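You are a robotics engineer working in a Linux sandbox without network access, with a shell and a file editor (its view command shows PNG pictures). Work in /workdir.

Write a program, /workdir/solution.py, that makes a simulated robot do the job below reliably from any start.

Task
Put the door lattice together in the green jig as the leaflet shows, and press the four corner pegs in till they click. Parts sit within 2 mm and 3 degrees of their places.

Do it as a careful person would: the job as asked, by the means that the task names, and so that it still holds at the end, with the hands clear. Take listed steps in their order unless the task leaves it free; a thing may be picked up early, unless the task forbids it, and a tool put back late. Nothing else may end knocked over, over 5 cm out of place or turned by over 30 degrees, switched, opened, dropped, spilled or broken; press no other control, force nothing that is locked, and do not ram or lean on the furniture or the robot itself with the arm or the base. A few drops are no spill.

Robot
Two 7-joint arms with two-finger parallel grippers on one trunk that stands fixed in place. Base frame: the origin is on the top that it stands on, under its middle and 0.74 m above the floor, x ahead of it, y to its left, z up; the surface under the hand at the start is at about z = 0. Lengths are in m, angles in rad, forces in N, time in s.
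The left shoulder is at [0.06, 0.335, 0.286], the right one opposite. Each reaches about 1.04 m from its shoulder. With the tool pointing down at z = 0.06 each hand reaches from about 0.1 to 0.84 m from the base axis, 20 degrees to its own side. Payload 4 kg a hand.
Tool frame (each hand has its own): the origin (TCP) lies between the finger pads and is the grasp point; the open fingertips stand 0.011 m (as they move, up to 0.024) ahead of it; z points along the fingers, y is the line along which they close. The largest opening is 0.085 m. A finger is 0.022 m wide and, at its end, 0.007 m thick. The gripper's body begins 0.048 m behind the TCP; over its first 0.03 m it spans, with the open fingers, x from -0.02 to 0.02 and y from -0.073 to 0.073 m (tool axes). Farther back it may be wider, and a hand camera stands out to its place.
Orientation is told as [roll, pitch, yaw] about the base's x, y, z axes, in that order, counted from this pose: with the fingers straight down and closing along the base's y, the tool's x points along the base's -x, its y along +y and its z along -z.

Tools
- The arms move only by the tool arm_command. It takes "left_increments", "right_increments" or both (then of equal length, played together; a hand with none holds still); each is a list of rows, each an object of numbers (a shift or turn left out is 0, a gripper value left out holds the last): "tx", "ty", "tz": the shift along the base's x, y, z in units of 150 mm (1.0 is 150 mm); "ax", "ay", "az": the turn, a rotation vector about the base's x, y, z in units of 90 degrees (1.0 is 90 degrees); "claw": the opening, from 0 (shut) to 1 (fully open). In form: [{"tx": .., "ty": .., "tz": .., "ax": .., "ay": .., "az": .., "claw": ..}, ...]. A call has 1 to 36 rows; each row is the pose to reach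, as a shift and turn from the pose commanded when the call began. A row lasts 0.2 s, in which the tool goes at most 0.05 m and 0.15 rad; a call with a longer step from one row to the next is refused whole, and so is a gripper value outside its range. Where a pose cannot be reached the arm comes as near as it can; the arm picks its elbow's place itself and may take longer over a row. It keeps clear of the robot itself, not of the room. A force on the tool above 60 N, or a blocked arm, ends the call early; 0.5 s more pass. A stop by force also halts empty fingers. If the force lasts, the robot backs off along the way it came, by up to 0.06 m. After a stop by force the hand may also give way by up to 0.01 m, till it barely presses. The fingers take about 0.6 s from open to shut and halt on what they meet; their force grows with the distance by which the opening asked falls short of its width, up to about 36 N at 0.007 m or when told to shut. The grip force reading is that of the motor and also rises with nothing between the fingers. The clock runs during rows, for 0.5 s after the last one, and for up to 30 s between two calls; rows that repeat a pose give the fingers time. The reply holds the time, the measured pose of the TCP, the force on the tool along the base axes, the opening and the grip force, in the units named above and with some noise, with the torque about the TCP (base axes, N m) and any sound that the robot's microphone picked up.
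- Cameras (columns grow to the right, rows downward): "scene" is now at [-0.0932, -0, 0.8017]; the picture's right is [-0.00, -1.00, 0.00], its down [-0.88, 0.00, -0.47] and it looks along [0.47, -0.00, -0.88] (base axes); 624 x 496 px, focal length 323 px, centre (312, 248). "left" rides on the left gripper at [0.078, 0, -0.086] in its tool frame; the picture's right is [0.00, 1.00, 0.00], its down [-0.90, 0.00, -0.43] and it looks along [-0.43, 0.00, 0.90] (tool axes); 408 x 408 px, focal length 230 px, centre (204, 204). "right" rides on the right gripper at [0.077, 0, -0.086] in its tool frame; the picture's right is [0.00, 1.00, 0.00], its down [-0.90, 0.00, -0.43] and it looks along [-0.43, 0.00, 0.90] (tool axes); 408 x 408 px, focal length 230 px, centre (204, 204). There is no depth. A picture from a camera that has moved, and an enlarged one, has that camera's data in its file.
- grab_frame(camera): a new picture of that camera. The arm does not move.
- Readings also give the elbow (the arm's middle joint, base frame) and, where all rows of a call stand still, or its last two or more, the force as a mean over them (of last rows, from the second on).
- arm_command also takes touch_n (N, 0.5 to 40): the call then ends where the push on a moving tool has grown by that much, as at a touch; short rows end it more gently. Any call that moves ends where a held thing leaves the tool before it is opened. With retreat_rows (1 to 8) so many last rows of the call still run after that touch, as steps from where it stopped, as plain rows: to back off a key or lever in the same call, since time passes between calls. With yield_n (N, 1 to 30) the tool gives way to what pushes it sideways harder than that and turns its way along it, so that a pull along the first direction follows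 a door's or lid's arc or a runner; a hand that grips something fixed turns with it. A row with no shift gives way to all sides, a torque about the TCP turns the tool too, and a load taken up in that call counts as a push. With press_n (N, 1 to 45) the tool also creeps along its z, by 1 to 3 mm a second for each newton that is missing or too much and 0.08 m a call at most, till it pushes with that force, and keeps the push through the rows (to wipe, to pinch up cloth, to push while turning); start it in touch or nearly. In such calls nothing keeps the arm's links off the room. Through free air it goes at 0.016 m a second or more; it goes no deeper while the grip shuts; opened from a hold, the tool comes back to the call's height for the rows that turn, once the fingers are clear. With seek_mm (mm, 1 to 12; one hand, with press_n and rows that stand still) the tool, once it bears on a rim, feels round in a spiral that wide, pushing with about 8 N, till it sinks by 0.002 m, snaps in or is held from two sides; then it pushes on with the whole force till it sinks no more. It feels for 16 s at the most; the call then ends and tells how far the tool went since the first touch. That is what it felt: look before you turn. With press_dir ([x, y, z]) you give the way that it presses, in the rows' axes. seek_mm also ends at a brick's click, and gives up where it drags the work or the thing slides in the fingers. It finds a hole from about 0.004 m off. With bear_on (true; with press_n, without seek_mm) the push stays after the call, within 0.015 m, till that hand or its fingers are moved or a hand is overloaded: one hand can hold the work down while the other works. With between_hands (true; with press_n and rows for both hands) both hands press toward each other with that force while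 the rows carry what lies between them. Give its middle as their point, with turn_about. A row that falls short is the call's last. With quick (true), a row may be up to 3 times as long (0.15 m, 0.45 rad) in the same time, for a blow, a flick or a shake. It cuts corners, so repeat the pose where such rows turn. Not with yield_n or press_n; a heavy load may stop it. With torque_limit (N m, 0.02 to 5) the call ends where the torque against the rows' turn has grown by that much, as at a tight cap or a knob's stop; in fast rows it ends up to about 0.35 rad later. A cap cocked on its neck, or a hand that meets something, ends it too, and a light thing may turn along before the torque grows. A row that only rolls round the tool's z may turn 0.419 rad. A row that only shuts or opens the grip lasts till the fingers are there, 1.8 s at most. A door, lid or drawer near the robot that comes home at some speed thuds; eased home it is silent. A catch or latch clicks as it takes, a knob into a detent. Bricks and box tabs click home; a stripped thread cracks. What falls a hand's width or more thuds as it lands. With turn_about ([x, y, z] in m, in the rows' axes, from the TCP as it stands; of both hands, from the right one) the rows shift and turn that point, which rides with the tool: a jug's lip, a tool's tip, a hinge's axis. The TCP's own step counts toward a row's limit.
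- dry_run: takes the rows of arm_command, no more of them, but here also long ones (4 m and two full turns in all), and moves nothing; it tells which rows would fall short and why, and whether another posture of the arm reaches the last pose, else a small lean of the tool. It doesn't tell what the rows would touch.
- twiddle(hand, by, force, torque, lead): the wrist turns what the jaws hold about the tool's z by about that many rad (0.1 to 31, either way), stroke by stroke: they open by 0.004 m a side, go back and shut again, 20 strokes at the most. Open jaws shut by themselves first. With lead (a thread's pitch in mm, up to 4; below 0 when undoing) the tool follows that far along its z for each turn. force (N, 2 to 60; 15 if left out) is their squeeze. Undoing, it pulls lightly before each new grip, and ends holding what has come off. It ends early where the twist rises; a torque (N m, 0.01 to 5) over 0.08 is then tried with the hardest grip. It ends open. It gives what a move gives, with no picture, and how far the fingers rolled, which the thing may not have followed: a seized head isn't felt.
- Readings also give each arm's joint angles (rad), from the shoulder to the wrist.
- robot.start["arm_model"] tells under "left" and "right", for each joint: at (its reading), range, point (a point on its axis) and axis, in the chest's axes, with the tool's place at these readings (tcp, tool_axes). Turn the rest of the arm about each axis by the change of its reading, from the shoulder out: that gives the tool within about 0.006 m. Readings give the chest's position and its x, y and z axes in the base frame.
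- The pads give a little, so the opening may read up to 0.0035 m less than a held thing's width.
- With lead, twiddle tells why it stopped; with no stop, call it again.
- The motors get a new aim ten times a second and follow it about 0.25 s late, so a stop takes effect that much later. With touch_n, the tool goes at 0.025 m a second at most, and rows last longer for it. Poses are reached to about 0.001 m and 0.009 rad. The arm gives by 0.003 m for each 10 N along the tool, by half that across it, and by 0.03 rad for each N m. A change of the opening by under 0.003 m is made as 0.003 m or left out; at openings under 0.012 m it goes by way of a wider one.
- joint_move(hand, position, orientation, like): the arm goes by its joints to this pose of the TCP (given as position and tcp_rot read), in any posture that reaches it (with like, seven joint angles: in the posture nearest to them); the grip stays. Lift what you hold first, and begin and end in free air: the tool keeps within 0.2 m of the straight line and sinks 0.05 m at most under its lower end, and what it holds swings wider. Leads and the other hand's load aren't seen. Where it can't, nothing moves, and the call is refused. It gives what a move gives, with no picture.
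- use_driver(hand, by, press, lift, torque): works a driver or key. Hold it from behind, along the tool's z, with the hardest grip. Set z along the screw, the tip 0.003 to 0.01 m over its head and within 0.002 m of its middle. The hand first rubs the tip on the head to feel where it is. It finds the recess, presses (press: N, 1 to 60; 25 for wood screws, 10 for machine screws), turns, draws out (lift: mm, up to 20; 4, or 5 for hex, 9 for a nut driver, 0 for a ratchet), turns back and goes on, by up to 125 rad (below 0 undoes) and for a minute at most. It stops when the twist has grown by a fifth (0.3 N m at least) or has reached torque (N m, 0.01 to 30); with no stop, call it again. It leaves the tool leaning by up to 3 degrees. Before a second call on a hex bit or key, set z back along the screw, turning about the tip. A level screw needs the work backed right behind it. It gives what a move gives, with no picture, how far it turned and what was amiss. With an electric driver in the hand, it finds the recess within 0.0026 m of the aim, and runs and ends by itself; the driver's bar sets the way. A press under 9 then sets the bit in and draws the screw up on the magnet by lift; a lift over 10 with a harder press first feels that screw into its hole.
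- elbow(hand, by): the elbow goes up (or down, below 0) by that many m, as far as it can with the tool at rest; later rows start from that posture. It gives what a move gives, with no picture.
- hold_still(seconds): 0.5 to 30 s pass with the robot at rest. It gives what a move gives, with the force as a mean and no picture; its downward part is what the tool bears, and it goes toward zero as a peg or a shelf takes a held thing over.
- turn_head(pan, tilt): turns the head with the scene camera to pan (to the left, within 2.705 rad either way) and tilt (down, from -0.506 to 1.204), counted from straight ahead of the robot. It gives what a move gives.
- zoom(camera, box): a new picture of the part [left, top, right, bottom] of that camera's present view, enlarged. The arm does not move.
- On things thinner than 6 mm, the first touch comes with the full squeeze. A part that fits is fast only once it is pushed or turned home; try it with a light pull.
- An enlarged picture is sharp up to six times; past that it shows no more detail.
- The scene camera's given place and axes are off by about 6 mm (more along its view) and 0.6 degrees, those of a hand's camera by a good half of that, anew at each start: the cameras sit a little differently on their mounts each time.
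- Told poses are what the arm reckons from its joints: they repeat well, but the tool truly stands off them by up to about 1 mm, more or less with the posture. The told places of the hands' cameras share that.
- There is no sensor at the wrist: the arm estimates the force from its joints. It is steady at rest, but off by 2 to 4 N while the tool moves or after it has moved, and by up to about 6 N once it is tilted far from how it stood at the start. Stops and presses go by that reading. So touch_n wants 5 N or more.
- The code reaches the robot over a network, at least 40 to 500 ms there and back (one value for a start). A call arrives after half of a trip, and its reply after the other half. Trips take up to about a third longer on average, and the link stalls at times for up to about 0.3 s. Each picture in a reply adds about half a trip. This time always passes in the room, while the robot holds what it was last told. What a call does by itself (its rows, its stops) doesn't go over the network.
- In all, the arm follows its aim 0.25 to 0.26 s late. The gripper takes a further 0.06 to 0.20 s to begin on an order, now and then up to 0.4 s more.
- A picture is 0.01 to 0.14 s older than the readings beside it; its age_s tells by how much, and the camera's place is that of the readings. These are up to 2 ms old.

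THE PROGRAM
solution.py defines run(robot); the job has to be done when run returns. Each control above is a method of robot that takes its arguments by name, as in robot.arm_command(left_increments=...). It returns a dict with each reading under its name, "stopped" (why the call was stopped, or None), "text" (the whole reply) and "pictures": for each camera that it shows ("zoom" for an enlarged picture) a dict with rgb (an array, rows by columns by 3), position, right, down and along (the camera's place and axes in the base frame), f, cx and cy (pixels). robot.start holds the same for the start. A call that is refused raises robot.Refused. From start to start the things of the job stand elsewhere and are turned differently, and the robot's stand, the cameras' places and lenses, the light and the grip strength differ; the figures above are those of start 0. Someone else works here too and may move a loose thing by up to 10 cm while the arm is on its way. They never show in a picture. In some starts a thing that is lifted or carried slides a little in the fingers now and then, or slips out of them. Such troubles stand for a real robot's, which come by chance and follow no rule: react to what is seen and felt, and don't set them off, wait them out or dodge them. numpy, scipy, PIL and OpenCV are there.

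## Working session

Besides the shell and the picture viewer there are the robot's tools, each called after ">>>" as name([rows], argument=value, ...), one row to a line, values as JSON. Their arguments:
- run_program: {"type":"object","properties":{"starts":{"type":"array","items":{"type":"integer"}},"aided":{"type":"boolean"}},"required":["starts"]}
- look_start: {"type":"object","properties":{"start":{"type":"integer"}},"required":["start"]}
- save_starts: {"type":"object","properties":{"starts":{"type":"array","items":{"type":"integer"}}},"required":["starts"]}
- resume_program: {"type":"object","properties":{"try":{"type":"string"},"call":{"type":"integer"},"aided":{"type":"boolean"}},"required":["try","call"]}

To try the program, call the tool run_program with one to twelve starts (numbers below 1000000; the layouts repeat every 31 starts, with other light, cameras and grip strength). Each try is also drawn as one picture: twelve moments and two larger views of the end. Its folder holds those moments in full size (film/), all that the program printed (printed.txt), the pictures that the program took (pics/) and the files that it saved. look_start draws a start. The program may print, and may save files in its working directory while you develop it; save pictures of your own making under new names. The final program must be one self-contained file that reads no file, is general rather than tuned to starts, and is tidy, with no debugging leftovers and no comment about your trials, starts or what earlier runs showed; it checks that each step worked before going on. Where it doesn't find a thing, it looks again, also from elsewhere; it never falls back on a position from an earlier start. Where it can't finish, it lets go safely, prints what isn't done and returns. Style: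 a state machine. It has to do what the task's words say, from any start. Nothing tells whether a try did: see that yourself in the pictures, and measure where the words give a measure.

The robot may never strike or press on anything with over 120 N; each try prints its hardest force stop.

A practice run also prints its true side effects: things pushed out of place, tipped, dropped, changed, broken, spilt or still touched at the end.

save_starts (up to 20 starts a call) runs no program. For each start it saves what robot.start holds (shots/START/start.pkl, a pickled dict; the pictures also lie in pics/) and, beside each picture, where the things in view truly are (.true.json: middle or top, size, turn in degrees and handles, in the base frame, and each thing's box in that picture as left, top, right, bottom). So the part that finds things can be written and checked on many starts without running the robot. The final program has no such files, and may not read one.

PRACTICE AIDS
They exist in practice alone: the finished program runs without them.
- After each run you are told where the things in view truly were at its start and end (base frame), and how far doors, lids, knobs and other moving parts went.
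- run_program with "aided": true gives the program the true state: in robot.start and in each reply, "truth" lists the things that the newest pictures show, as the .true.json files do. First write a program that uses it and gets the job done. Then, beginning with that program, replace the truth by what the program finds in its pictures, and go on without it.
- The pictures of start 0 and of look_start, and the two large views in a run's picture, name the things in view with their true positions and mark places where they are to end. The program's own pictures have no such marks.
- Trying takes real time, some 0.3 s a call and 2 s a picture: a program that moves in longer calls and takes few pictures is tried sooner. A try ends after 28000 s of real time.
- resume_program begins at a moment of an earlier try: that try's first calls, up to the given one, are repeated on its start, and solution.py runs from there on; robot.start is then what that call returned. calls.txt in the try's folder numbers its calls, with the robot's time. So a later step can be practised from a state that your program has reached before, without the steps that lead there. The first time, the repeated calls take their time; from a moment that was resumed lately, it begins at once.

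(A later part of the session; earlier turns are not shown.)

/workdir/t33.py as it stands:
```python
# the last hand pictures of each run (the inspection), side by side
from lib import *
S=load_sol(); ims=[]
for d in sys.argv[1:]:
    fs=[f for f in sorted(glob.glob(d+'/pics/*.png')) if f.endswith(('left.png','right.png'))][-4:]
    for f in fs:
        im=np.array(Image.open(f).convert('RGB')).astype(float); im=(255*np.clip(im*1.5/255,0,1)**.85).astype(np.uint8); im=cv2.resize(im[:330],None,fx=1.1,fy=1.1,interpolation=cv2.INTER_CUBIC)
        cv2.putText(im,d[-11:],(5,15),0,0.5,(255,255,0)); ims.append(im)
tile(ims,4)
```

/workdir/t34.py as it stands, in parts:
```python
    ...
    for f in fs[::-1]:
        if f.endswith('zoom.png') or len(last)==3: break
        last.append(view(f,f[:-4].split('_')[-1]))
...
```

```bash
cd /workdir; for r in 27 58; do echo == $r; grep "STATE\|errand\|TROUBLE\|calib \|   loose\|   seen\|astray" runs/032_start$r/log.txt | grep -v "STATE \(choose\|take\|carry\|seat\|check\|approach\|insert\|press_peg\)" | cut -c1-190 | sed 's/ q[01]\.[0-9]*//g'; done
```

```text
== 27
STATE prepare t 0 tries 0
STATE calibrate t 20 tries 0
   calib [ 300.6  -301.97   -0.11] 1.5595 [ 1.58 -4.13  1.44 -5.16  3.83  5.36] [0.72 0.43 0.37 1.18 2.47 3.7  0.23 0.12 0.39 4.19] 0.8426966292134831
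   calib [ 299.27 -301.17    0.  ] 1.5617 [  3.39   3.08  -2.92   1.78 -12.12  11.08] [0.58 0.43 0.39 1.07 1.95 2.07 0.1  0.12 0.4  2.46] 0.9044025157232705
   loose blockU(436,-581,11) railU(110,-114,9) railU(323,-23,9) darkU(285,218,9) darkD(273,106,9) darkD(248,36,9) paleU(494,-617,9) paleU(231,-633,9
   errand right railU(323,-23,9) carry [  0. -88.  21.] cost 0.63 open 32 [174.51   0.    -0.  ] [-42.     0.    20.44]
   seen railU(321,-24,9)
   errand right railU(321,-24,9) carry [  0. -88.  21.] cost 0.63 open 32 [174.47   0.    -0.  ] [-42.    -0.    20.44]
   errand right railU(110,-114,9) carry [ 0. 88. 21.] cost 1.97 open 32 [177.12 -25.     0.  ] [-47.67   0.    47.39]
   seen railU(109,-117,9)
   errand right railU(109,-117,9) carry [ 0. 88. 21.] cost 1.97 open 32 [177.12 -25.    -0.  ] [-47.67   0.    47.39]
   errand right darkU(285,218,9) carry [ 0.  0. 21.] cost 1.13 open 24 [154.79 -15.     0.  ] [-45.59   0.    35.66]
   seen darkU(280,216,9)
   errand right darkU(280,216,9) carry [ 0.  0. 21.] cost 1.13 open 24 [154.83 -15.    -0.  ] [-45.59  -0.    35.66]
STATE search t 190 tries 0
STATE survey t 190 tries 0
   loose darkD(273,106,9) darkD(246,36,9) blockU(436,-582,11) paleU(494,-617,9) pegS(417,-713,7) pegS(475,-785,7) pegS(350,-732,7) pegS(495,-330,7 q
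STATE search t 197 tries 0
   seen blockU(438,-583,11)
   errand right stileU(199,-504,9) carry [118.   0.  21.] cost 0.66 open 32 [179.99 -15.     0.  ] [-22.41   0.    29.25]
   seen stileU(177,-570,9) stileU(197,-506,9)
   errand right stileU(197,-506,9) carry [118.   0.  21.] cost 0.66 open 32 [179.95 -15.     0.  ] [-22.41  -0.    29.25]
   errand right stileU(177,-570,9) carry [-118.    0.   21.] cost 0.65 open 32 [-171.42  -15.      0.  ] [-22.41   0.    29.25]
   seen stileU(177,-569,9)
   errand right stileU(177,-569,9) carry [-118.    0.   21.] cost 0.65 open 32 [-171.39  -15.      0.  ] [-22.41  -0.    29.25]
   errand right paleU(494,-617,9) carry [72.  0. 21.] cost 0.65 open 24 [ 85.28 -15.    -0.  ] [-22.41  -0.    29.45]
   seen blockU(441,-578,11) pegS(420,-709,7)
   errand right paleU(497,-613,9) carry [72.  0. 21.] cost 0.65 open 24 [ 85.33 -15.     0.  ] [-22.41   0.    29.45]
   seen blockU(439,-580,11) paleU(497,-615,9) pegS(421,-713,7) pegS(352,-731,7)
   errand right paleU(497,-615,9) carry [72.  0. 21.] cost 0.65 open 24 [ 85.4 -15.   -0. ] [-22.41  -0.    29.45]
   errand right paleU(231,-630,9) carry [24.  0. 21.] cost 0.65 open 24 [172.19 -15.     0.  ] [-22.41   0.    29.45]
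   seen pegS(351,-733,7)
   errand right paleU(232,-633,9) carry [24.  0. 21.] cost 0.65 open 24 [172.13 -15.     0.  ] [-22.41   0.    29.45]
   seen paleU(245,-867,9) paleU(234,-633,9) pegS(353,-733,7)
   errand right paleU(234,-633,9) carry [24.  0. 21.] cost 0.65 open 24 [172.17 -15.    -0.  ] [-22.41  -0.    29.45]
   errand right paleU(127,-724,9) carry [-24.   0.  21.] cost 0.66 open 24 [  9.51 -15.     0.  ] [-22.41   0.    29.45]
   seen
   errand right paleU(130,-725,9) carry [-24.   0.  21.] cost 0.66 open 24 [  9.46 -15.     0.  ] [-22.41  -0.    29.45]
   seen paleU(128,-725,9)
   errand right paleU(128,-725,9) carry [-24.   0.  21.] cost 0.66 open 24 [  9.59 -15.    -0.  ] [-22.41   0.    29.45]
   errand right paleU(247,-867,9) carry [-72.   0.  21.] cost 0.76 open 24 [134.42 -15.     0.  ] [-22.41   0.    29.45]
   seen pegS(481,-785,7) pegS(422,-712,7) pegS(354,-732,7)
   errand right paleU(245,-865,9) carry [-72.   0.  21.] cost 0.74 open 24 [134.39 -15.     0.  ] [-22.41   0.    29.45]
   seen paleU(247,-866,9)
   errand right paleU(247,-866,9) carry [-72.   0.  21.] cost 0.76 open 24 [134.49 -15.    -0.  ] [-22.41   0.    29.45]
   errand right darkD(246,36,9) carry [  0. -44.  21.] cost 1.03 open 24 [174.36 -15.    -0.  ] [-45.59  -0.    35.66]
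   seen darkD(244,35,9)
   errand right darkD(244,35,9) carry [  0. -44.  21.] cost 1.03 open 24 [174.28 -15.     0.  ] [-45.59  -0.    35.66]
   errand right darkD(271,104,9) carry [ 0. 44. 21.] cost 1.43 open 24 [173.48 -25.    -0.  ] [-42.23   0.    45.05]
   seen darkD(270,105,9)
   errand right darkD(270,105,9) carry [ 0. 44. 21.] cost 1.43 open 24 [173.4 -25.   -0. ] [-42.23   0.    45.05]
   errand right pegS(354,-732,7) lay_down None cost 2.51 open 26 [108.7 -22.5   0. ] [ 5.08  0.   20.25]
   seen pegS(480,-784,7) pegS(421,-711,7) pegS(353,-730,7)
   errand right pegS(421,-711,7) lay_down None cost 2.51 open 26 [149.58 -22.5    0.  ] [ 5.08  0.   20.25]
STATE lay_down t 587 tries 1
   errand left pegS(340,-81,7) carry [118. -88.  30.] cost 0.71 open 26 [ 45.  -22.5   0. ] [-5.08 -0.   24.46]
   seen pegS(342,-81,7)
   errand left pegS(342,-81,7) carry [118. -88.  30.] cost 0.69 open 26 [ 45.67 -22.5    0.  ] [-5.08 -0.   24.46]
TROUBLE a peg does not go into its hole 
STATE recover t 672 tries 3
STATE lay_down t 674 tries 3
   errand left pegS(310,237,7) carry [118. -88.  30.] cost 0.11 open 26 [ 90.  -22.5  -0. ] [-5.08  0.   24.46]
   seen pegS(308,239,7)
   errand left pegS(308,239,7) carry [118. -88.  30.] cost 0.11 open 26 [ 92.03 -22.5    0.  ] [-5.08  0.   24.46]
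   errand right pegS(353,-730,7) lay_down None cost 2.51 open 26 [109.85 -22.5    0.  ] [ 5.08  0.   20.25]
   seen pegS(480,-784,7) pegS(353,-731,7)
   errand right pegS(353,-731,7) lay_down None cost 2.51 open 26 [107.84 -22.5    0.  ] [ 5.08  0.   20.25]
STATE lay_down t 842 tries 1
   errand left pegS(340,-81,7) carry [-118.   88.   30.] cost 0.84 open 26 [ -0.  -22.5   0. ] [-5.08  0.   24.46]
   seen pegS(343,-80,7)
   errand left pegS(343,-80,7) carry [-118.   88.   30.] cost 0.82 open 26 [  1.32 -22.5    0.  ] [-5.08  0.   24.46]
STATE lay_down t 918 tries 2
   errand left pegS(310,239,7) carry [-118.   88.   30.] cost 0.21 open 26 [ 90.  -22.5  -0. ] [-5.08  0.   24.46]
   seen pegS(310,240,7)
   errand left pegS(310,240,7) carry [-118.   88.   30.] cost 0.22 open 26 [ 89.79 -22.5    0.  ] [-5.08  0.   24.46]
STATE lay_down t 970 tries 3
   errand left pegS(310,239,7) carry [-118.   88.   30.] cost 0.21 open 26 [ 90.  -22.5  -0. ] [-5.08  0.   24.46]
   seen pegS(308,241,7)
   errand left pegS(308,241,7) carry [-118.   88.   30.] cost 0.22 open 26 [ 92.53 -22.5    0.  ] [-5.08  0.   24.46]
STATE lay_down t 1025 tries 4
   errand left pegS(310,239,7) carry [-118.   88.   30.] cost 0.21 open 26 [ 90.  -22.5  -0. ] [-5.08  0.   24.46]
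   seen pegS(308,241,7)
   errand left pegS(308,241,7) carry [-118.   88.   30.] cost 0.22 open 26 [ 92.05 -22.5    0.  ] [-5.08  0.   24.46]
STATE lay_down t 1081 tries 5
   errand left pegS(310,239,7) carry [-118.   88.   30.] cost 0.21 open 26 [ 90.  -22.5  -0. ] [-5.08  0.   24.46]
   seen pegS(307,239,7)
   errand left pegS(307,239,7) carry [-118.   88.   30.] cost 0.22 open 26 [ 89.98 -22.5   -0.  ] [-5.08  0.   24.46]
STATE lay_down t 1133 tries 6
   errand left pegS(310,239,7) carry [-118.   88.   30.] cost 0.21 open 26 [ 90.  -22.5  -0. ] [-5.08  0.   24.46]
   seen pegS(312,243,7)
   errand left pegS(312,243,7) carry [-118.   88.   30.] cost 0.21 open 26 [ 91.75 -22.5    0.  ] [-5.08  0.   24.46]
STATE lay_down t 1187 tries 7
   errand left pegS(310,239,7) carry [-118.   88.   30.] cost 0.21 open 26 [ 90.  -22.5  -0. ] [-5.08  0.   24.46]
   seen pegS(309,240,7)
   errand left pegS(309,240,7) carry [-118.   88.   30.] cost 0.22 open 26 [ 94.4 -22.5  -0. ] [-5.08  0.   24.46]
STATE lay_down t 1239 tries 8
   errand left pegS(310,239,7) carry [-118.   88.   30.] cost 0.21 open 26 [ 90.  -22.5  -0. ] [-5.08  0.   24.46]
   seen pegS(309,239,7)
   errand left pegS(309,239,7) carry [-118.   88.   30.] cost 0.21 open 26 [ 88.  -22.5   0. ] [-5.08 -0.   24.46]
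STATE lay_down t 1291 tries 9
   errand left pegS(310,239,7) carry [-118.   88.   30.] cost 0.21 open 26 [ 90.  -22.5  -0. ] [-5.08  0.   24.46]
   seen pegS(309,241,7)
   errand left pegS(309,241,7) carry [-118.   88.   30.] cost 0.22 open 26 [ 89.04 -22.5    0.  ] [-5.08  0.   24.46]
STATE lay_down t 1342 tries 10
   errand left pegS(310,239,7) carry [-118.   88.   30.] cost 0.21 open 26 [ 90.  -22.5  -0. ] [-5.08  0.   24.46]
   seen pegS(310,239,7)
   errand left pegS(310,239,7) carry [-118.   88.   30.] cost 0.22 open 26 [ 93.79 -22.5   -0.  ] [-5.08  0.   24.46]
STATE lay_down t 1394 tries 11
   errand left pegS(310,239,7) carry [-118.   88.   30.] cost 0.21 open 26 [ 90.  -22.5  -0. ] [-5.08  0.   24.46]
   seen pegS(309,242,7)
   errand left pegS(309,242,7) carry [-118.   88.   30.] cost 0.22 open 26 [ 92.72 -22.5    0.  ] [-5.08  0.   24.46]
STATE lay_down t 1446 tries 12
   errand left pegS(310,239,7) carry [-118.   88.   30.] cost 0.21 open 26 [ 90.  -22.5  -0. ] [-5.08  0.   24.46]
   seen pegS(309,239,7)
   errand left pegS(309,239,7) carry [-118.   88.   30.] cost 0.21 open 26 [ 88.53 -22.5    0.  ] [-5.08  0.   24.46]
STATE lay_down t 1499 tries 13
   errand left pegS(310,239,7) carry [-118.   88.   30.] cost 0.21 open 26 [ 90.  -22.5  -0. ] [-5.08  0.   24.46]
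   seen pegS(308,242,7)
   errand left pegS(308,242,7) carry [-118.   88.   30.] cost 0.22 open 26 [ 88.87 -22.5   -0.  ] [-5.08 -0.   24.46]
STATE lay_down t 1552 tries 14
   errand left pegS(310,239,7) carry [-118.   88.   30.] cost 0.21 open 26 [ 90.  -22.5  -0. ] [-5.08  0.   24.46]
   seen pegS(309,240,7)
   errand left pegS(309,240,7) carry [-118.   88.   30.] cost 0.22 open 26 [ 87.51 -22.5   -0.  ] [-5.08 -0.   24.46]
STATE lay_down t 1606 tries 15
   errand left pegS(310,239,7) carry [-118.   88.   30.] cost 0.21 open 26 [ 90.  -22.5  -0. ] [-5.08  0.   24.46]
   seen pegS(308,240,7)
   errand left pegS(308,240,7) carry [-118.   88.   30.] cost 0.22 open 26 [ 92.12 -22.5    0.  ] [-5.08  0.   24.46]
STATE lay_down t 1658 tries 16
   errand left pegS(310,239,7) carry [-118.   88.   30.] cost 0.21 open 26 [ 90.  -22.5  -0. ] [-5.08  0.   24.46]
   seen pegS(311,241,7)
   errand left pegS(311,241,7) carry [-118.   88.   30.] cost 0.22 open 26 [ 92.39 -22.5    0.  ] [-5.08  0.   24.46]
STATE lay_down t 1709 tries 17
   errand left pegS(310,239,7) carry [-118.   88.   30.] cost 0.21 open 26 [ 90.  -22.5  -0. ] [-5.08  0.   24.46]
   seen pegS(309,244,7)
   errand left pegS(309,244,7) carry [-118.   88.   30.] cost 0.22 open 26 [ 92.14 -22.5    0.  ] [-5.08  0.   24.46]
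   errand right pegS(495,-329,7) lay_down None cost 2.57 open 26 [-175.13    0.      0.  ] [ 5.5   0.   18.31]
   seen pegS(495,-328,7)
   errand right pegS(495,-328,7) lay_down None cost 2.57 open 26 [-172.08    0.      0.  ] [ 5.5   0.   18.31]
STATE lay_down t 1881 tries 1
   errand right pegS(490,-301,7) carry [-118.  -88.   30.] cost 1.02 open 26 [ 90.  -22.5  -0. ] [-5.08  0.   24.46]
   seen pegS(492,-300,7)
   errand right pegS(492,-300,7) carry [-118.  -88.   30.] cost 1.02 open 26 [ 90.73 -22.5    0.  ] [-5.08 -0.   24.46]
   errand right pegS(480,-784,7) lay_down None cost 2.58 open 26 [133.56   0.     0.  ] [ 5.5  -0.   18.31]
   seen pegS(480,-783,7)
   errand right pegS(480,-783,7) lay_down None cost 2.58 open 26 [131.87   0.     0.  ] [ 5.5  -0.   18.31]
STATE lay_down t 1969 tries 1
   errand right pegS(490,-301,7) carry [118.  88.  30.] cost 1.06 open 26 [-90.  60.  -0.] [-3.25  0.   25.44]
   seen pegS(487,-302,7)
   errand right pegS(487,-302,7) carry [118.  88.  30.] cost 1.13 open 26 [-92.24  60.     0.  ] [-3.25 -0.   25.44]
STATE inspect t 2026 tries 0
== 58
STATE prepare t 0 tries 0
STATE calibrate t 22 tries 0
   calib [ 300.47 -300.67    0.33] 1.5714 [ 2.04  0.86  2.62 -3.54  1.17  0.13] [0.69 0.46 0.42 1.32 2.55 4.04 0.32 0.12 0.44 4.58] 0.8780821917808219
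   calib [ 300.95 -300.59    0.14] 1.5677 [ 0.16  0.5  -2.79 -5.88 -1.11 -0.81] [0.56 0.42 0.39 1.05 1.82 2.06 0.1  0.11 0.4  2.41] 0.8909774436090225
   loose blockU(439,-580,11) railU(323,-22,9) railU(111,-115,9) darkU(284,219,9) darkD(273,106,9) darkD(247,36,9) stileU(200,-504,9) paleU(498,-615,
   errand right railU(323,-22,9) carry [  0. -88.  21.] cost 0.61 open 32 [174.87   0.    -0.  ] [-42.     0.    20.44]
   seen railU(323,-22,9)
   errand right railU(323,-22,9) carry [  0. -88.  21.] cost 0.61 open 32 [174.79   0.    -0.  ] [-42.     0.    20.44]
   errand right railU(111,-115,9) carry [ 0. 88. 21.] cost 1.95 open 32 [177.47 -25.     0.  ] [-47.67   0.    47.39]
   seen railU(111,-115,9)
   errand right railU(111,-115,9) carry [ 0. 88. 21.] cost 1.95 open 32 [177.44 -25.    -0.  ] [-47.67  -0.    47.39]
TROUBLE a long frame rail slipped out of the fingers 
STATE recover t 166 tries 2
STATE comb t 168 tries 2
   astray [ 236.04 -195.75   59.46] 3 railS(185,-116,10)
   errand right railS(185,-116,10) hand_over None cost 0.58 open 30 [-179.2  -15.    -0. ] [-4.79  0.   25.53]
STATE hand_over t 194 tries 2
TROUBLE a long frame rail slipped out of the fingers 
STATE recover t 198 tries 3
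STATE comb t 198 tries 3
   astray [408.62 -70.78  90.14] 4 railD(376,-14,9)
   errand right railD(376,-14,9) hand_over None cost 4.09 open 32 [-179.58    0.      0.  ] [12.    0.   20.44]
STATE hand_over t 236 tries 3
STATE lay_down t 286 tries 3
   errand right railS(490,19,10) hand_over None cost 0.05 open 30 [-135.    0.    0.] [-0.    0.   21.41]
   seen railS(489,19,10)
   errand right railS(489,19,10) hand_over None cost 0.05 open 30 [-135.03    0.      0.  ] [ 0.    0.   21.41]
STATE hand_over t 353 tries 4
TROUBLE the left hand did not get to its pose (no way leads there) 
STATE recover t 364 tries 5
STATE lay_down t 364 tries 5
   errand right railS(490,19,10) hand_over None cost 0.05 open 30 [-135.   -0.   -0.] [-0.    0.   21.41]
   seen railS(492,19,10)
   errand right railS(492,19,10) hand_over None cost 0.05 open 30 [-135.32    0.      0.  ] [ 0.   -0.   21.41]
STATE hand_over t 403 tries 6
TROUBLE the left hand did not get to its pose (no way leads there) 
STATE recover t 414 tries 7
STATE lay_down t 414 tries 7
STATE comb t 430 tries 7
   astray [ 280.   -720.59    9.9 ] 4 railS(276,-721,20) stileU(182,-568,9) paleU(235,-633,9) paleU(130,-725,9) paleU(247,-866,9)
   errand right railS(276,-721,20) lay_down None cost 0.12 open 30 [ 88.83  -3.06 -41.64] [-24.     0.    21.41]
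STATE lay_down t 480 tries 7
   errand right railS(460,-81,10) hand_over None cost 0.00 open 30 [-90.  -0.  -0.] [ 0.   -0.   21.41]
   seen railS(461,-81,10)
   errand right railS(461,-81,10) hand_over None cost 0.00 open 30 [89.6  0.  -0. ] [ 0.   -0.   21.41]
STATE hand_over t 540 tries 8
TROUBLE the left hand did not get to its pose (no way leads there) 
STATE recover t 550 tries 9
STATE lay_down t 550 tries 9
   errand right railS(460,-1,10) hand_over None cost 0.10 open 30 [-135.   -0.    0.] [-0.    0.   21.41]
   seen railS(460,-2,10) darkD(271,107,9)
   errand right railS(460,-2,10) hand_over None cost 0.10 open 30 [-134.85    0.      0.  ] [ 0.    0.   21.41]
STATE hand_over t 606 tries 10
STATE lay_down t 655 tries 10
   errand left railU(460,-81,9) carry [ 0. 88. 21.] cost 1.97 open 32 [-90. -15.   0.] [-45.59   0.    35.46]
   seen railU(461,-82,9) pegS(498,-329,7)
   errand left railU(461,-82,9) carry [ 0. 88. 21.] cost 1.97 open 32 [-89.91 -15.    -0.  ] [-45.59   0.    35.46]
   errand right darkU(282,219,9) carry [ 0.  0. 21.] cost 1.12 open 24 [154.95 -15.     0.  ] [-45.59   0.    35.66]
   seen darkU(282,218,9)
   errand right darkU(282,218,9) carry [ 0.  0. 21.] cost 1.12 open 24 [155.16 -15.     0.  ] [-45.59   0.    35.66]
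   errand right stileU(201,-504,9) carry [118.   0.  21.] cost 0.66 open 32 [-179.6  -15.     0. ] [-22.41  -0.    29.25]
   seen stileU(201,-504,9) pegS(355,-733,7)
   errand right stileU(201,-504,9) carry [118.   0.  21.] cost 0.66 open 32 [-179.66  -15.     -0.  ] [-22.41  -0.    29.25]
   errand right stileU(181,-568,9) carry [-118.    0.   21.] cost 0.64 open 32 [-171.  -15.   -0.] [-22.41   0.    29.25]
   seen stileU(181,-568,9)
   errand right stileU(181,-568,9) carry [-118.    0.   21.] cost 0.64 open 32 [-171.09  -15.      0.  ] [-22.41   0.    29.25]
   errand right paleU(499,-616,9) carry [72.  0. 21.] cost 0.65 open 24 [ 85.73 -15.    -0.  ] [-22.41   0.    29.45]
   seen blockU(442,-580,11) pegS(423,-711,7)
   errand right paleU(499,-614,9) carry [72.  0. 21.] cost 0.65 open 24 [ 85.73 -15.    -0.  ] [-22.41   0.    29.45]
   seen blockU(441,-581,11) paleU(499,-615,9) pegS(423,-712,7) pegS(355,-733,7)
   errand right paleU(499,-615,9) carry [72.  0. 21.] cost 0.65 open 24 [ 85.71 -15.    -0.  ] [-22.41   0.    29.45]
   errand right paleU(235,-634,9) carry [24.  0. 21.] cost 0.65 open 24 [172.42 -15.     0.  ] [-22.41   0.    29.45]
   seen pegD(353,-729,11)
   errand right paleU(235,-633,9) carry [24.  0. 21.] cost 0.65 open 24 [172.6 -15.    0. ] [-22.41   0.    29.45]
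   seen paleU(236,-633,9) pegD(353,-729,11)
   errand right paleU(236,-633,9) carry [24.  0. 21.] cost 0.65 open 24 [172.55 -15.     0.  ] [-22.41   0.    29.45]
   errand right paleU(127,-725,9) carry [-24.   0.  21.] cost 0.66 open 24 [  9.78 -15.    -0.  ] [-22.41   0.    29.45]
   seen
   errand right paleU(130,-725,9) carry [-24.   0.  21.] cost 0.66 open 24 [  9.92 -15.    -0.  ] [-22.41   0.    29.45]
   seen paleU(130,-726,9)
   errand right paleU(130,-726,9) carry [-24.   0.  21.] cost 0.66 open 24 [  9.88 -15.    -0.  ] [-22.41   0.    29.45]
   errand right paleU(247,-867,9) carry [-72.   0.  21.] cost 0.76 open 24 [134.89 -15.    -0.  ] [-22.41  -0.    29.45]
   seen pegS(423,-712,7) pegS(482,-785,7) pegS(355,-732,7)
   errand right paleU(247,-866,9) carry [-72.   0.  21.] cost 0.76 open 24 [134.85 -15.     0.  ] [-22.41   0.    29.45]
   seen paleU(247,-866,9) pegS(423,-712,7) pegS(483,-785,7) pegS(355,-732,7)
   errand right paleU(247,-866,9) carry [-72.   0.  21.] cost 0.76 open 24 [134.72 -15.     0.  ] [-22.41   0.    29.45]
   errand right darkD(245,36,9) carry [  0. -44.  21.] cost 1.02 open 24 [174.48 -15.    -0.  ] [-45.59  -0.    35.66]
   seen darkD(246,36,9)
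   errand right darkD(246,36,9) carry [  0. -44.  21.] cost 1.02 open 24 [174.59 -15.     0.  ] [-45.59  -0.    35.66]
   errand right darkD(272,106,9) carry [ 0. 44. 21.] cost 1.42 open 24 [173.74 -25.    -0.  ] [-42.23   0.    45.05]
   seen darkD(272,106,9)
   errand right darkD(272,106,9) carry [ 0. 44. 21.] cost 1.42 open 24 [173.66 -25.    -0.  ] [-42.23  -0.    45.05]
   errand right pegS(423,-712,7) lay_down None cost 2.51 open 26 [148.72 -22.5    0.  ] [ 5.08 -0.   20.25]
   seen blockU(441,-581,11) pegS(482,-784,7) pegS(423,-712,7) pegS(354,-732,7)
   errand right pegS(423,-712,7) lay_down None cost 2.51 open 26 [148.37 -22.5    0.  ] [ 5.08  0.   20.25]
STATE lay_down t 1266 tries 1
   errand left pegS(340,-81,7) carry [118. -88.  30.] cost 0.79 open 26 [ 45.  -22.5   0. ] [-5.08  0.   24.46]
   seen pegS(340,-80,7)
   errand left pegS(340,-80,7) carry [118. -88.  30.] cost 0.76 open 26 [ 48.58 -22.5    0.  ] [-5.08 -0.   24.46]
   errand right pegS(354,-732,7) lay_down None cost 2.51 open 26 [112.55 -22.5    0.  ] [ 5.08 -0.   20.25]
   seen pegS(482,-784,7) pegS(355,-732,7)
   errand right pegS(355,-732,7) lay_down None cost 2.51 open 26 [109.  -22.5   0. ] [ 5.08 -0.   20.25]
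STATE lay_down t 1483 tries 1
   errand left pegS(340,-81,7) carry [-118.   88.   30.] cost 0.84 open 26 [ -0.  -22.5   0. ] [-5.08  0.   24.46]
   seen pegS(340,-83,7)
   errand left pegS(340,-83,7) carry [-118.   88.   30.] cost 0.85 open 26 [  0.9 -22.5   0. ] [-5.08  0.   24.46]
   errand right pegS(482,-784,7) lay_down None cost 2.63 open 26 [133.07   0.     0.  ] [ 5.5  -0.   18.31]
   seen pegS(482,-784,7)
   errand right pegS(482,-784,7) lay_down None cost 2.63 open 26 [132.22   0.     0.  ] [ 5.5   0.   18.31]
STATE lay_down t 1664 tries 1
   errand left pegS(340,-81,7) carry [118.  88.  30.] cost 0.84 open 26 [ 45.  -22.5   0. ] [-5.08  0.   24.46]
   seen pegS(342,-82,7)
   errand left pegS(342,-82,7) carry [118.  88.  30.] cost 0.81 open 26 [ 47.91 -22.5    0.  ] [-5.08  0.   24.46]
STATE search t 1758 tries 0
STATE survey t 1758 tries 0
   loose blockU(439,-580,11) pegS(497,-328,7)
   errand right pegS(497,-328,7) lay_down None cost 2.63 open 26 [-172.49    0.      0.  ] [ 5.5   0.   18.31]
   seen pegS(497,-327,7)
   errand right pegS(497,-327,7) lay_down None cost 2.63 open 26 [-174.35    0.      0.  ] [ 5.5  -0.   18.31]
STATE lay_down t 1808 tries 1
   errand left pegS(340,-81,7) carry [-118.  -88.   30.] cost 0.93 open 26 [ 45.  -22.5   0. ] [-5.08  0.   24.46]
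   seen pegS(343,-82,7)
   errand left pegS(343,-82,7) carry [-118.  -88.   30.] cost 0.90 open 26 [ 47.35 -22.5   -0.  ] [-5.08  0.   24.46]
STATE inspect t 1908 tries 0
```

```bash
cd /workdir && for r in 30 61; do echo == $r; grep "errand.*rail\|TROUBLE" runs/032_start$r/log.txt | cut -c1-190; done; sed -i 's/fs\[1:7\]/[f for f in fs if f.endswith("zoom.png")][:6]/' t34.py t35.py; python3 t34.py runs/032_start27 runs/032_start30 runs/032_start61
```

```text
== 30
   errand right railU(278,275,9 q0.96) carry [  0. -88.  21.] cost 0.83 open 32 [-174.31    0.     -0.  ] [-36.     0.    20.44]
   errand right railU(278,274,9 q0.96) carry [  0. -88.  21.] cost 0.83 open 32 [-174.3   -0.    -0. ] [-36.     0.    20.44]
TROUBLE a long frame rail slipped out of the fingers 
   errand left railU(329,221,9 q0.91) carry [ 0. 88. 21.] cost 5.33 open 25 [-178.43    0.      0.  ] [-48.     0.    28.74]
   errand left railU(329,221,9 q0.93) carry [ 0. 88. 21.] cost 5.32 open 25 [-179.07    0.      0.  ] [-48.     0.    28.74]
TROUBLE a long lattice bar slipped out of the fingers 
== 61
   errand right railU(278,274,9 q0.99) carry [  0. -88.  21.] cost 0.90 open 32 [-174.4    0.    -0. ] [-42.     0.    20.44]
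   errand left railU(277,274,9 q0.99) carry [  0. -88.  21.] cost 0.90 open 32 [-174.35  -15.     -0.  ] [-39.79   0.    33.91]
   errand left railU(329,220,9 q0.93) carry [ 0. 88. 21.] cost 5.33 open 25 [-178.45    0.     -0.  ] [-48.     0.    28.74]
   errand left railU(328,220,9 q0.94) carry [ 0. 88. 21.] cost 5.33 open 25 [-178.73   -0.      0.  ] [-48.     0.    28.74]
runs/032_start27 3 views | bars: aside max 1.0, proud max 0.7 | pegs aside [0.  0.2 0.3 0.1] proud [ 1.2 -0.4  0.4  0.3]
runs/032_start30 3 views | bars: aside max 0.7, proud max 0.8 | pegs aside [inf 0.  0.2 0.3] proud [ inf 10.5  0.1  0.1]
runs/032_start61 3 views | bars: aside max 0.9, proud max 0.6 | pegs aside [0.1 inf 0.2 0.6] proud [9.5 inf 0.1 0.2]
```

```bash
cd /workdir && for r in 30 61; do awk '/STATE inspect/{f=1} f' runs/032_start$r/log.txt | grep "travel\|jig \|measure peg\|press" | cut -c1-150; echo; done; python3 t33.py runs/032_start30 runs/032_start61 runs/032_start27; awk '/STATE lay_down t 918/{f=1} f' runs/032_start27/log.txt | grep -v "pic \|saved" | sed -n 1,50p | cut -c1-170
```

```text
   travel right [329.84 228.3  218.73] [-60.28 -10.     0.  ] 6 miss 0.9 None
   travel right [ 370.06 -129.45  218.73] [119.72 -10.     0.  ] 30 miss 0.7 None
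   jig [-0.04 -0.54 -0.03  0.06 -0.2   0.19] [0.24 0.28 0.49 1.91 1.91 1.81] 0.86 145
   jig [-0.07  0.32 -0.13  0.06 -0.18 -0.78] [0.25 0.29 0.51 1.92 1.91 1.87] 0.81 145
   travel right [230.62  44.41 158.73] [ 29.69 -10.     0.  ] 44 miss 0.9 None
   travel right [469.14  43.74 158.73] [149.69 -10.     0.  ] 40 miss 0.5 None
   jig [ 0.32  0.1  -0.08  0.03 -0.05  0.48] [0.23 0.24 0.4  1.83 1.82 1.49] 0.83 130
   jig [-0.67 -0.01  0.09 -0.29  0.23  0.27] [0.22 0.23 0.38 1.84 1.85 1.52] 0.80 132
   measure peg [118.  88.  30.] [ 0.06 -0.12  0.11  0.18 -0.15  0.11] [ 0.31  0.28  0.67 28.24 28.84  0.  ] 0.98 44
   measure peg [-118.  -88.   30.] [-0.15 -0.09  0.07 -0.21 -0.14  0.07] [ 0.23  0.26  0.47 27.94 27.7   0.  ] 0.96 50
   measure peg [-118.   88.   30.] [-0.05  0.08  0.13 -0.26  0.23  0.13] [ 0.24  0.27  0.46 28.51 27.54  0.  ] 0.90 50
   measure peg [118. -88.  30.] [ 0.01 -0.14  0.68  0.05 -0.28  0.68] [ 0.3   0.32  0.75 28.91 28.85  0.  ] 0.95 43
   travel right [ 100.  -654.8  260.7] [180.   0.   0.] 37 miss 1.0 None

   travel right [330.05 228.64 218.84] [-60.39 -10.     0.  ] 6 miss 0.7 None
   travel right [ 369.63 -130.96  218.84] [119.61 -10.     0.  ] 30 miss 1.0 None
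   jig [ 0.01 -0.4   0.01 -0.06 -0.14 -0.07] [0.25 0.28 0.49 1.91 1.91 1.81] 0.83 144
   jig [-0.11  0.66 -0.27  0.12 -0.06 -0.12] [0.25 0.28 0.51 1.92 1.91 1.87] 0.81 145
   travel right [229.63  44.04 158.84] [ 29.69 -10.     0.  ] 44 miss 0.9 None
   travel right [469.4   42.23 158.84] [149.69 -10.     0.  ] 40 miss 1.1 None
   jig [ 0.48 -0.19 -0.11 -0.18 -0.05  1.02] [0.22 0.24 0.37 1.83 1.81 1.45] 0.83 132
   jig [-0.93  0.23  0.1  -0.42  0.22 -1.81] [0.22 0.24 0.38 1.85 1.84 1.52] 0.78 133
   measure peg [118.  88.  30.] [-0.02 -0.06  0.32  0.04 -0.03  0.32] [ 0.29  0.26  0.56 27.72 28.71  0.  ] 0.98 46
   measure peg [-118.  -88.   30.] [-0.08 -0.15  0.14 -0.1  -0.22  0.14] [ 0.21  0.25  0.38 27.52 26.52  0.  ] 0.95 56
   measure peg [-118.   88.   30.] [-0.18  0.03  0.22 -0.56  0.12  0.22] [ 0.25  0.27  0.41 28.48 27.65  0.  ] 0.98 52
   measure peg [118. -88.  30.] [ 0.08 -0.13 -0.1   0.21 -0.31 -0.1 ] [ 0.3   0.29  0.58 28.65 28.9   0.  ] 0.98 44
   travel right [ 100.2 -655.   260.7] [180.   0.   0.] 37 miss 1.0 None

STATE lay_down t 918 tries 2
   travel left [309.49 227.55  59.5 ] [ 89.4  -21.94   0.29] 28 miss 0.8 None
   call 387 arm_command | stopped in row 8 (left hand): the force on the tool changed by as much as was asked; the commanded pose now lies on the row's line, as far along
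   laid 2.0996467545126225 [-2.5, -0.3, 2.8]
STATE choose t 942 tries 2
   errand left pegS(310,239,7 q1.00) carry [-118.   88.   30.] cost 0.21 open 26 [ 90.  -22.5  -0. ] [-5.08  0.   24.46]
STATE approach t 942 tries 2
   travel left [329.77 269.64 147.66] [90. 10. -0.] 8 miss 0.5 None
   seen pegS(310,240,7 q0.93)
STATE choose t 950 tries 3
   errand left pegS(310,240,7 q0.93) carry [-118.   88.   30.] cost 0.22 open 26 [ 89.79 -22.5    0.  ] [-5.08  0.   24.46]
STATE take t 950 tries 3
   travel left [309.63 225.75  57.75] [ 89.79 -22.5    0.  ] 8 miss 0.4 None
   pre [-1.16 -0.36 -0.   -0.    0.    0.78] [0.08 0.04 0.   0.   0.   4.49] 1.00 90
   down 0.2491978397502273 0.5618622199583775 [-1.6, 0.2, 1.8]
   grip 14.1 34.5 [-1.4, -0.1, 1.7]
STATE carry t 964 tries 3
   travel left [ 223.84 -402.39   97.5 ] [50.03 67.42 -0.03] 29 miss 0.8 None
   turned (array([-0.01,  0.09,  0.  ]), np.float64(0.9473684210526315))
   likeliest pegU(210,-419,83 q0.94) 0.16 pegU(211,-419,86 q1.00) 0.19 pegU(210,-419,83 q0.95) 0.20 pegU(210,-419,83 q0.95) 0.20
STATE lay_down t 970 tries 3
   travel left [308.95 225.02  59.06] [ 89.76 -22.96  -0.57] 28 miss 0.6 None
   call 400 arm_command | stopped in row 8 (left hand): the force on the tool changed by as much as was asked; the commanded pose now lies on the row's line, as far along
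   laid 2.742923853098458 [-2.7, -0.5, 2.1]
STATE choose t 995 tries 3
   errand left pegS(310,239,7 q1.00) carry [-118.   88.   30.] cost 0.21 open 26 [ 90.  -22.5  -0. ] [-5.08  0.   24.46]
STATE approach t 995 tries 3
   travel left [296.9  253.65 177.66] [90. 10. -0.] 8 miss 0.8 None
   seen pegS(308,241,7 q0.75)
STATE choose t 1003 tries 4
   errand left pegS(308,241,7 q0.75) carry [-118.   88.   30.] cost 0.22 open 26 [ 92.53 -22.5    0.  ] [-5.08  0.   24.46]
STATE take t 1003 tries 4
   travel left [308.73 227.16  57.75] [ 92.53 -22.5    0.  ] 8 miss 0.7 None
   pre [  1.53   0.83  -0.     0.    -0.   -39.82] [0.09 0.05 0.   0.   0.   4.58] 0.98 90
   down -0.550801564485115 0.8448051541055495 [-1.5, 0.7, 2.4]
   grip 13.6 34.4 [-1.4, 0.6, 2.5]
STATE carry t 1018 tries 4
   travel left [ 223.17 -402.88   97.17] [48.36 67.36 -1.21] 29 miss 0.6 None
   turned (array([-0.01,  0.14,  0.  ]), np.float64(0.8813559322033898))
   likeliest pegU(210,-420,83 q0.90) 0.14 pegU(210,-420,85 q0.91) 0.19 pegU(210,-420,83 q0.88) 0.21 pegU(210,-420,83 q0.90) 0.22
STATE lay_down t 1025 tries 4
   travel left [309.09 224.88  58.41] [ 89.29 -22.83   0.03] 28 miss 1.1 None
   call 414 arm_command | stopped in row 8 (left hand): the force on the tool changed by as much as was asked; the commanded pose now lies on the row's line, as far along
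   laid 2.792915417393342 [-1.6, -1.2, 3.2]
STATE choose t 1049 tries 4
   errand left pegS(310,239,7 q1.00) carry [-118.   88.   30.] cost 0.21 open 26 [ 90.  -22.5  -0. ] [-5.08  0.   24.46]
STATE approach t 1049 tries 4
   travel left [315.64 245.92 207.66] [90. 10. -0.] 8 miss 0.6 None
   seen pegS(308,241,7 q0.79)
STATE choose t 1057 tries 5
```

View /workdir/pics/a.png

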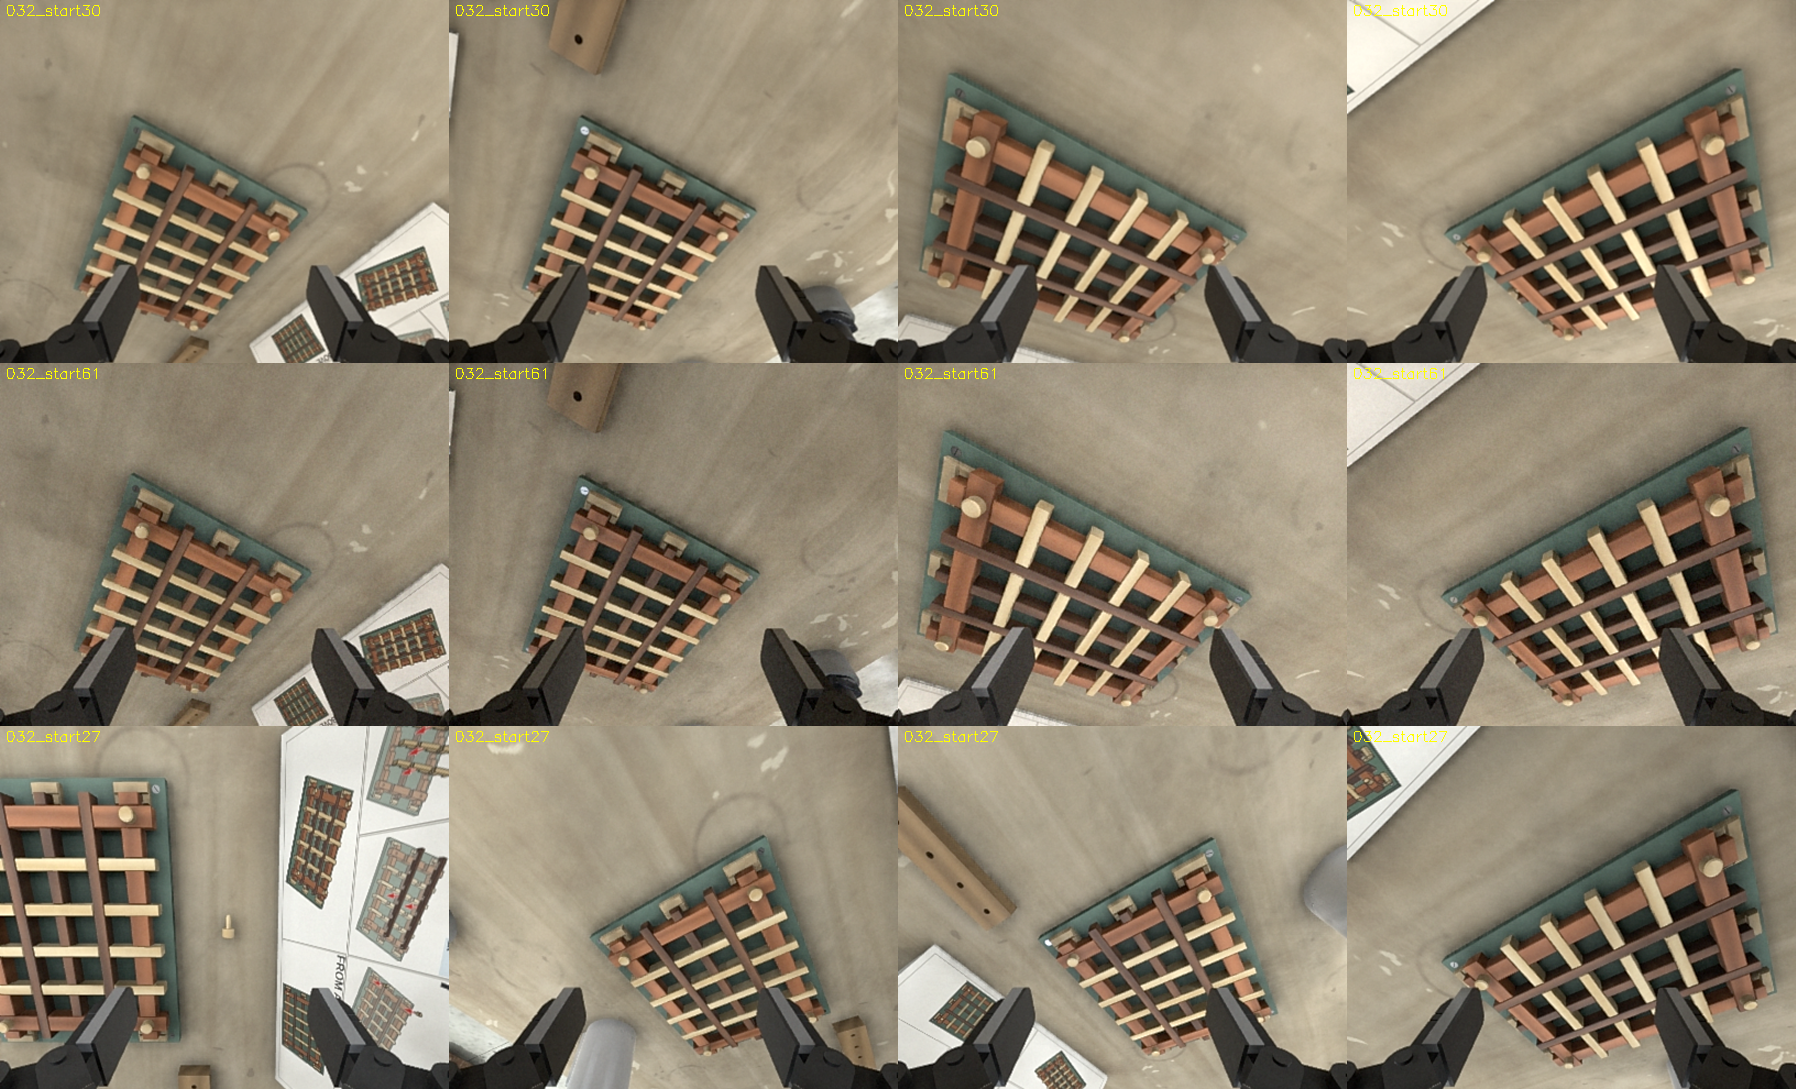

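```bash
cd /workdir && sed -i 's/len(last)==3/len(last)==4/' t34.py; grep -h "turned\|   free \|   held \|insert\|deeper" runs/032_start27/log.txt | sed -n '45,200p' | cut -c1-130; echo; for f in runs/02[67]_*/log.txt runs/032_start[356]*/log.txt; do echo -n "$f: "; grep -h "   turned" $f | sed 's/.*array(\[\(.*\)\]).*/\1/' | awk -F, '{printf "%s ",$2}'; echo; done; grep -B3 "   turned" runs/032_start27/log.txt | grep pic | tr '\n' ' '
```

```text
   turned (array([-0.  ,  0.01, -0.  ]), np.float64(0.8888888888888888))
   free [  1.24  -0.64   0.33  -2.6  -67.67 -12.56] [0.46 0.07 0.61 9.68 8.91 7.19] 0.93 54
   held [  1.17  -0.61   0.41  -3.19 -65.04  -7.82] [0.39 0.07 0.51 9.55 8.64 6.52] 0.96 54
STATE insert t 664 tries 2
   insert -1.2299884442402986 [ 0.26 -0.04  9.23] [-0.4, -0.7, 2.2]
   turned (array([ 0., -0., -0.]), np.float64(0.8867924528301887))
   free [  1.26  -0.9    0.7    0.91 -49.16   6.63] [ 0.55  0.07  0.72  9.64 10.52  7.78] 0.87 55
   held [ 1.44 -0.85  0.79  1.02  0.87  2.72] [0.41 0.07 0.54 9.41 7.65 6.57] 0.92 52
STATE insert t 734 tries 4
   insert 6.784021196795782 [0.67 0.55 1.22] [-0.7, 1.0, 6.1]
   turned (array([-0.01,  0.17,  0.  ]), np.float64(0.8939393939393939))
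   turned (array([-0.01,  0.09,  0.  ]), np.float64(0.9473684210526315))
   turned (array([-0.01,  0.14,  0.  ]), np.float64(0.8813559322033898))
   turned (array([-0.01,  0.13,  0.  ]), np.float64(0.896551724137931))
   turned (array([-0.  ,  0.09, -0.  ]), np.float64(0.7833333333333333))
   turned (array([-0.01,  0.14, -0.  ]), np.float64(0.8620689655172413))
   turned (array([-0.01,  0.09, -0.  ]), np.float64(0.9464285714285714))
   turned (array([-0.01,  0.14,  0.  ]), np.float64(0.9137931034482759))
   turned (array([-0.01,  0.08, -0.  ]), np.float64(0.9464285714285714))
   turned (array([-0.02,  0.1 , -0.  ]), np.float64(0.875))
   turned (array([-0.01,  0.1 , -0.  ]), np.float64(0.8771929824561403))
   turned (array([-0.01,  0.09, -0.  ]), np.float64(0.8181818181818182))
   turned (array([-0.  ,  0.13, -0.  ]), np.float64(0.9137931034482759))
   turned (array([-0.01,  0.15, -0.  ]), np.float64(0.90625))
   turned (array([-0.  ,  0.06, -0.  ]), np.float64(0.8545454545454545))
   turned (array([-0.  ,  0.07,  0.  ]), np.float64(0.8421052631578947))
   turned (array([0.  , 0.06, 0.  ]), np.float64(0.8360655737704918))
   free [  0.9   -1.83   1.91   0.76 -69.14   2.93] [ 0.6   0.07  0.8   9.71 14.5   8.42] 0.80 60
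   held [  1.39  -1.87   1.34   0.81 -44.03   2.68] [ 0.44  0.07  0.58  9.54 12.36  7.12] 0.88 60
STATE insert t 1762 tries 18
   insert 5.257662332680532 [ 0.37 -0.22  2.74] [-1.6, 0.0, 7.9]
   deeper 8.057662332680536 [ 0.07 -0.42 -0.06] [-3.5, 3.2, 13.3]
   turned (array([0.02, 0.  , 0.  ]), np.float64(0.9818181818181818))
   free [-0.11  0.46  0.39  4.28 -0.96 23.13] [0.39 0.06 0.57 9.55 9.07 7.24] 0.96 55
   held [-0.05  0.44  0.28  6.42 -2.03 15.32] [0.33 0.07 0.49 9.4  8.91 6.76] 0.98 55
STATE insert t 1926 tries 2
   insert 7.575818701862053 [-0.12  0.18  0.42] [-0.2, -1.8, 2.6]
   turned (array([ 0., -0.,  0.]), np.float64(0.9642857142857143))
   free [-0.4   0.94  1.24 -1.86 -2.26  2.34] [ 0.39  0.08  0.57  8.08 12.28 12.81] 0.96 56
   held [-0.16  0.95  0.88 -1.47 -4.87  0.78] [ 0.33  0.08  0.49  7.78 11.72  9.29] 0.96 56
STATE insert t 2008 tries 2
   insert 6.699512445391152 [0.54 0.62 1.3 ] [-0.2, -1.2, 4.9]

runs/026_start104/log.txt:   0.01   0.01   0.   0.   
runs/026_start21/log.txt:   0.01   0.01   0.01   0.01 
runs/026_start24/log.txt:   0.01  0.01   0.     0.   
runs/026_start55/log.txt:  0.01  0.    0.01  0.01 
runs/026_start86/log.txt:  -0.     0.01  0.01   0.03 
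runs/027_start12/log.txt:   0.23   0.    -0.02   0.01   0.01   0.01 
runs/027_start55/log.txt:  0.01   0.01   0.01   0.01 
runs/027_start62/log.txt:  -0.    0.01   0.     0.   
runs/032_start30/log.txt:  -0.    -0.  -0.     0.01 
runs/032_start58/log.txt:   0.   0.03   0.   0.01 
runs/032_start61/log.txt:  0.01   0.01  -0.     0.01 
   pic 316 zoom    pic 338 zoom    pic 385 zoom    pic 398 zoom    pic 412 zoom    pic 428 zoom    pic 441 zoom    pic 454 zoom    pic 467 zoom    pic 480 zoom    pic 493 zoom    pic 507 zoom    pic 521 zoom    pic 535 zoom    pic 549 zoom    pic 563 zoom    pic 576 zoom    pic 589 zoom    pic 602 zoom    pic 657 zoom    pic 694 zoom 
```

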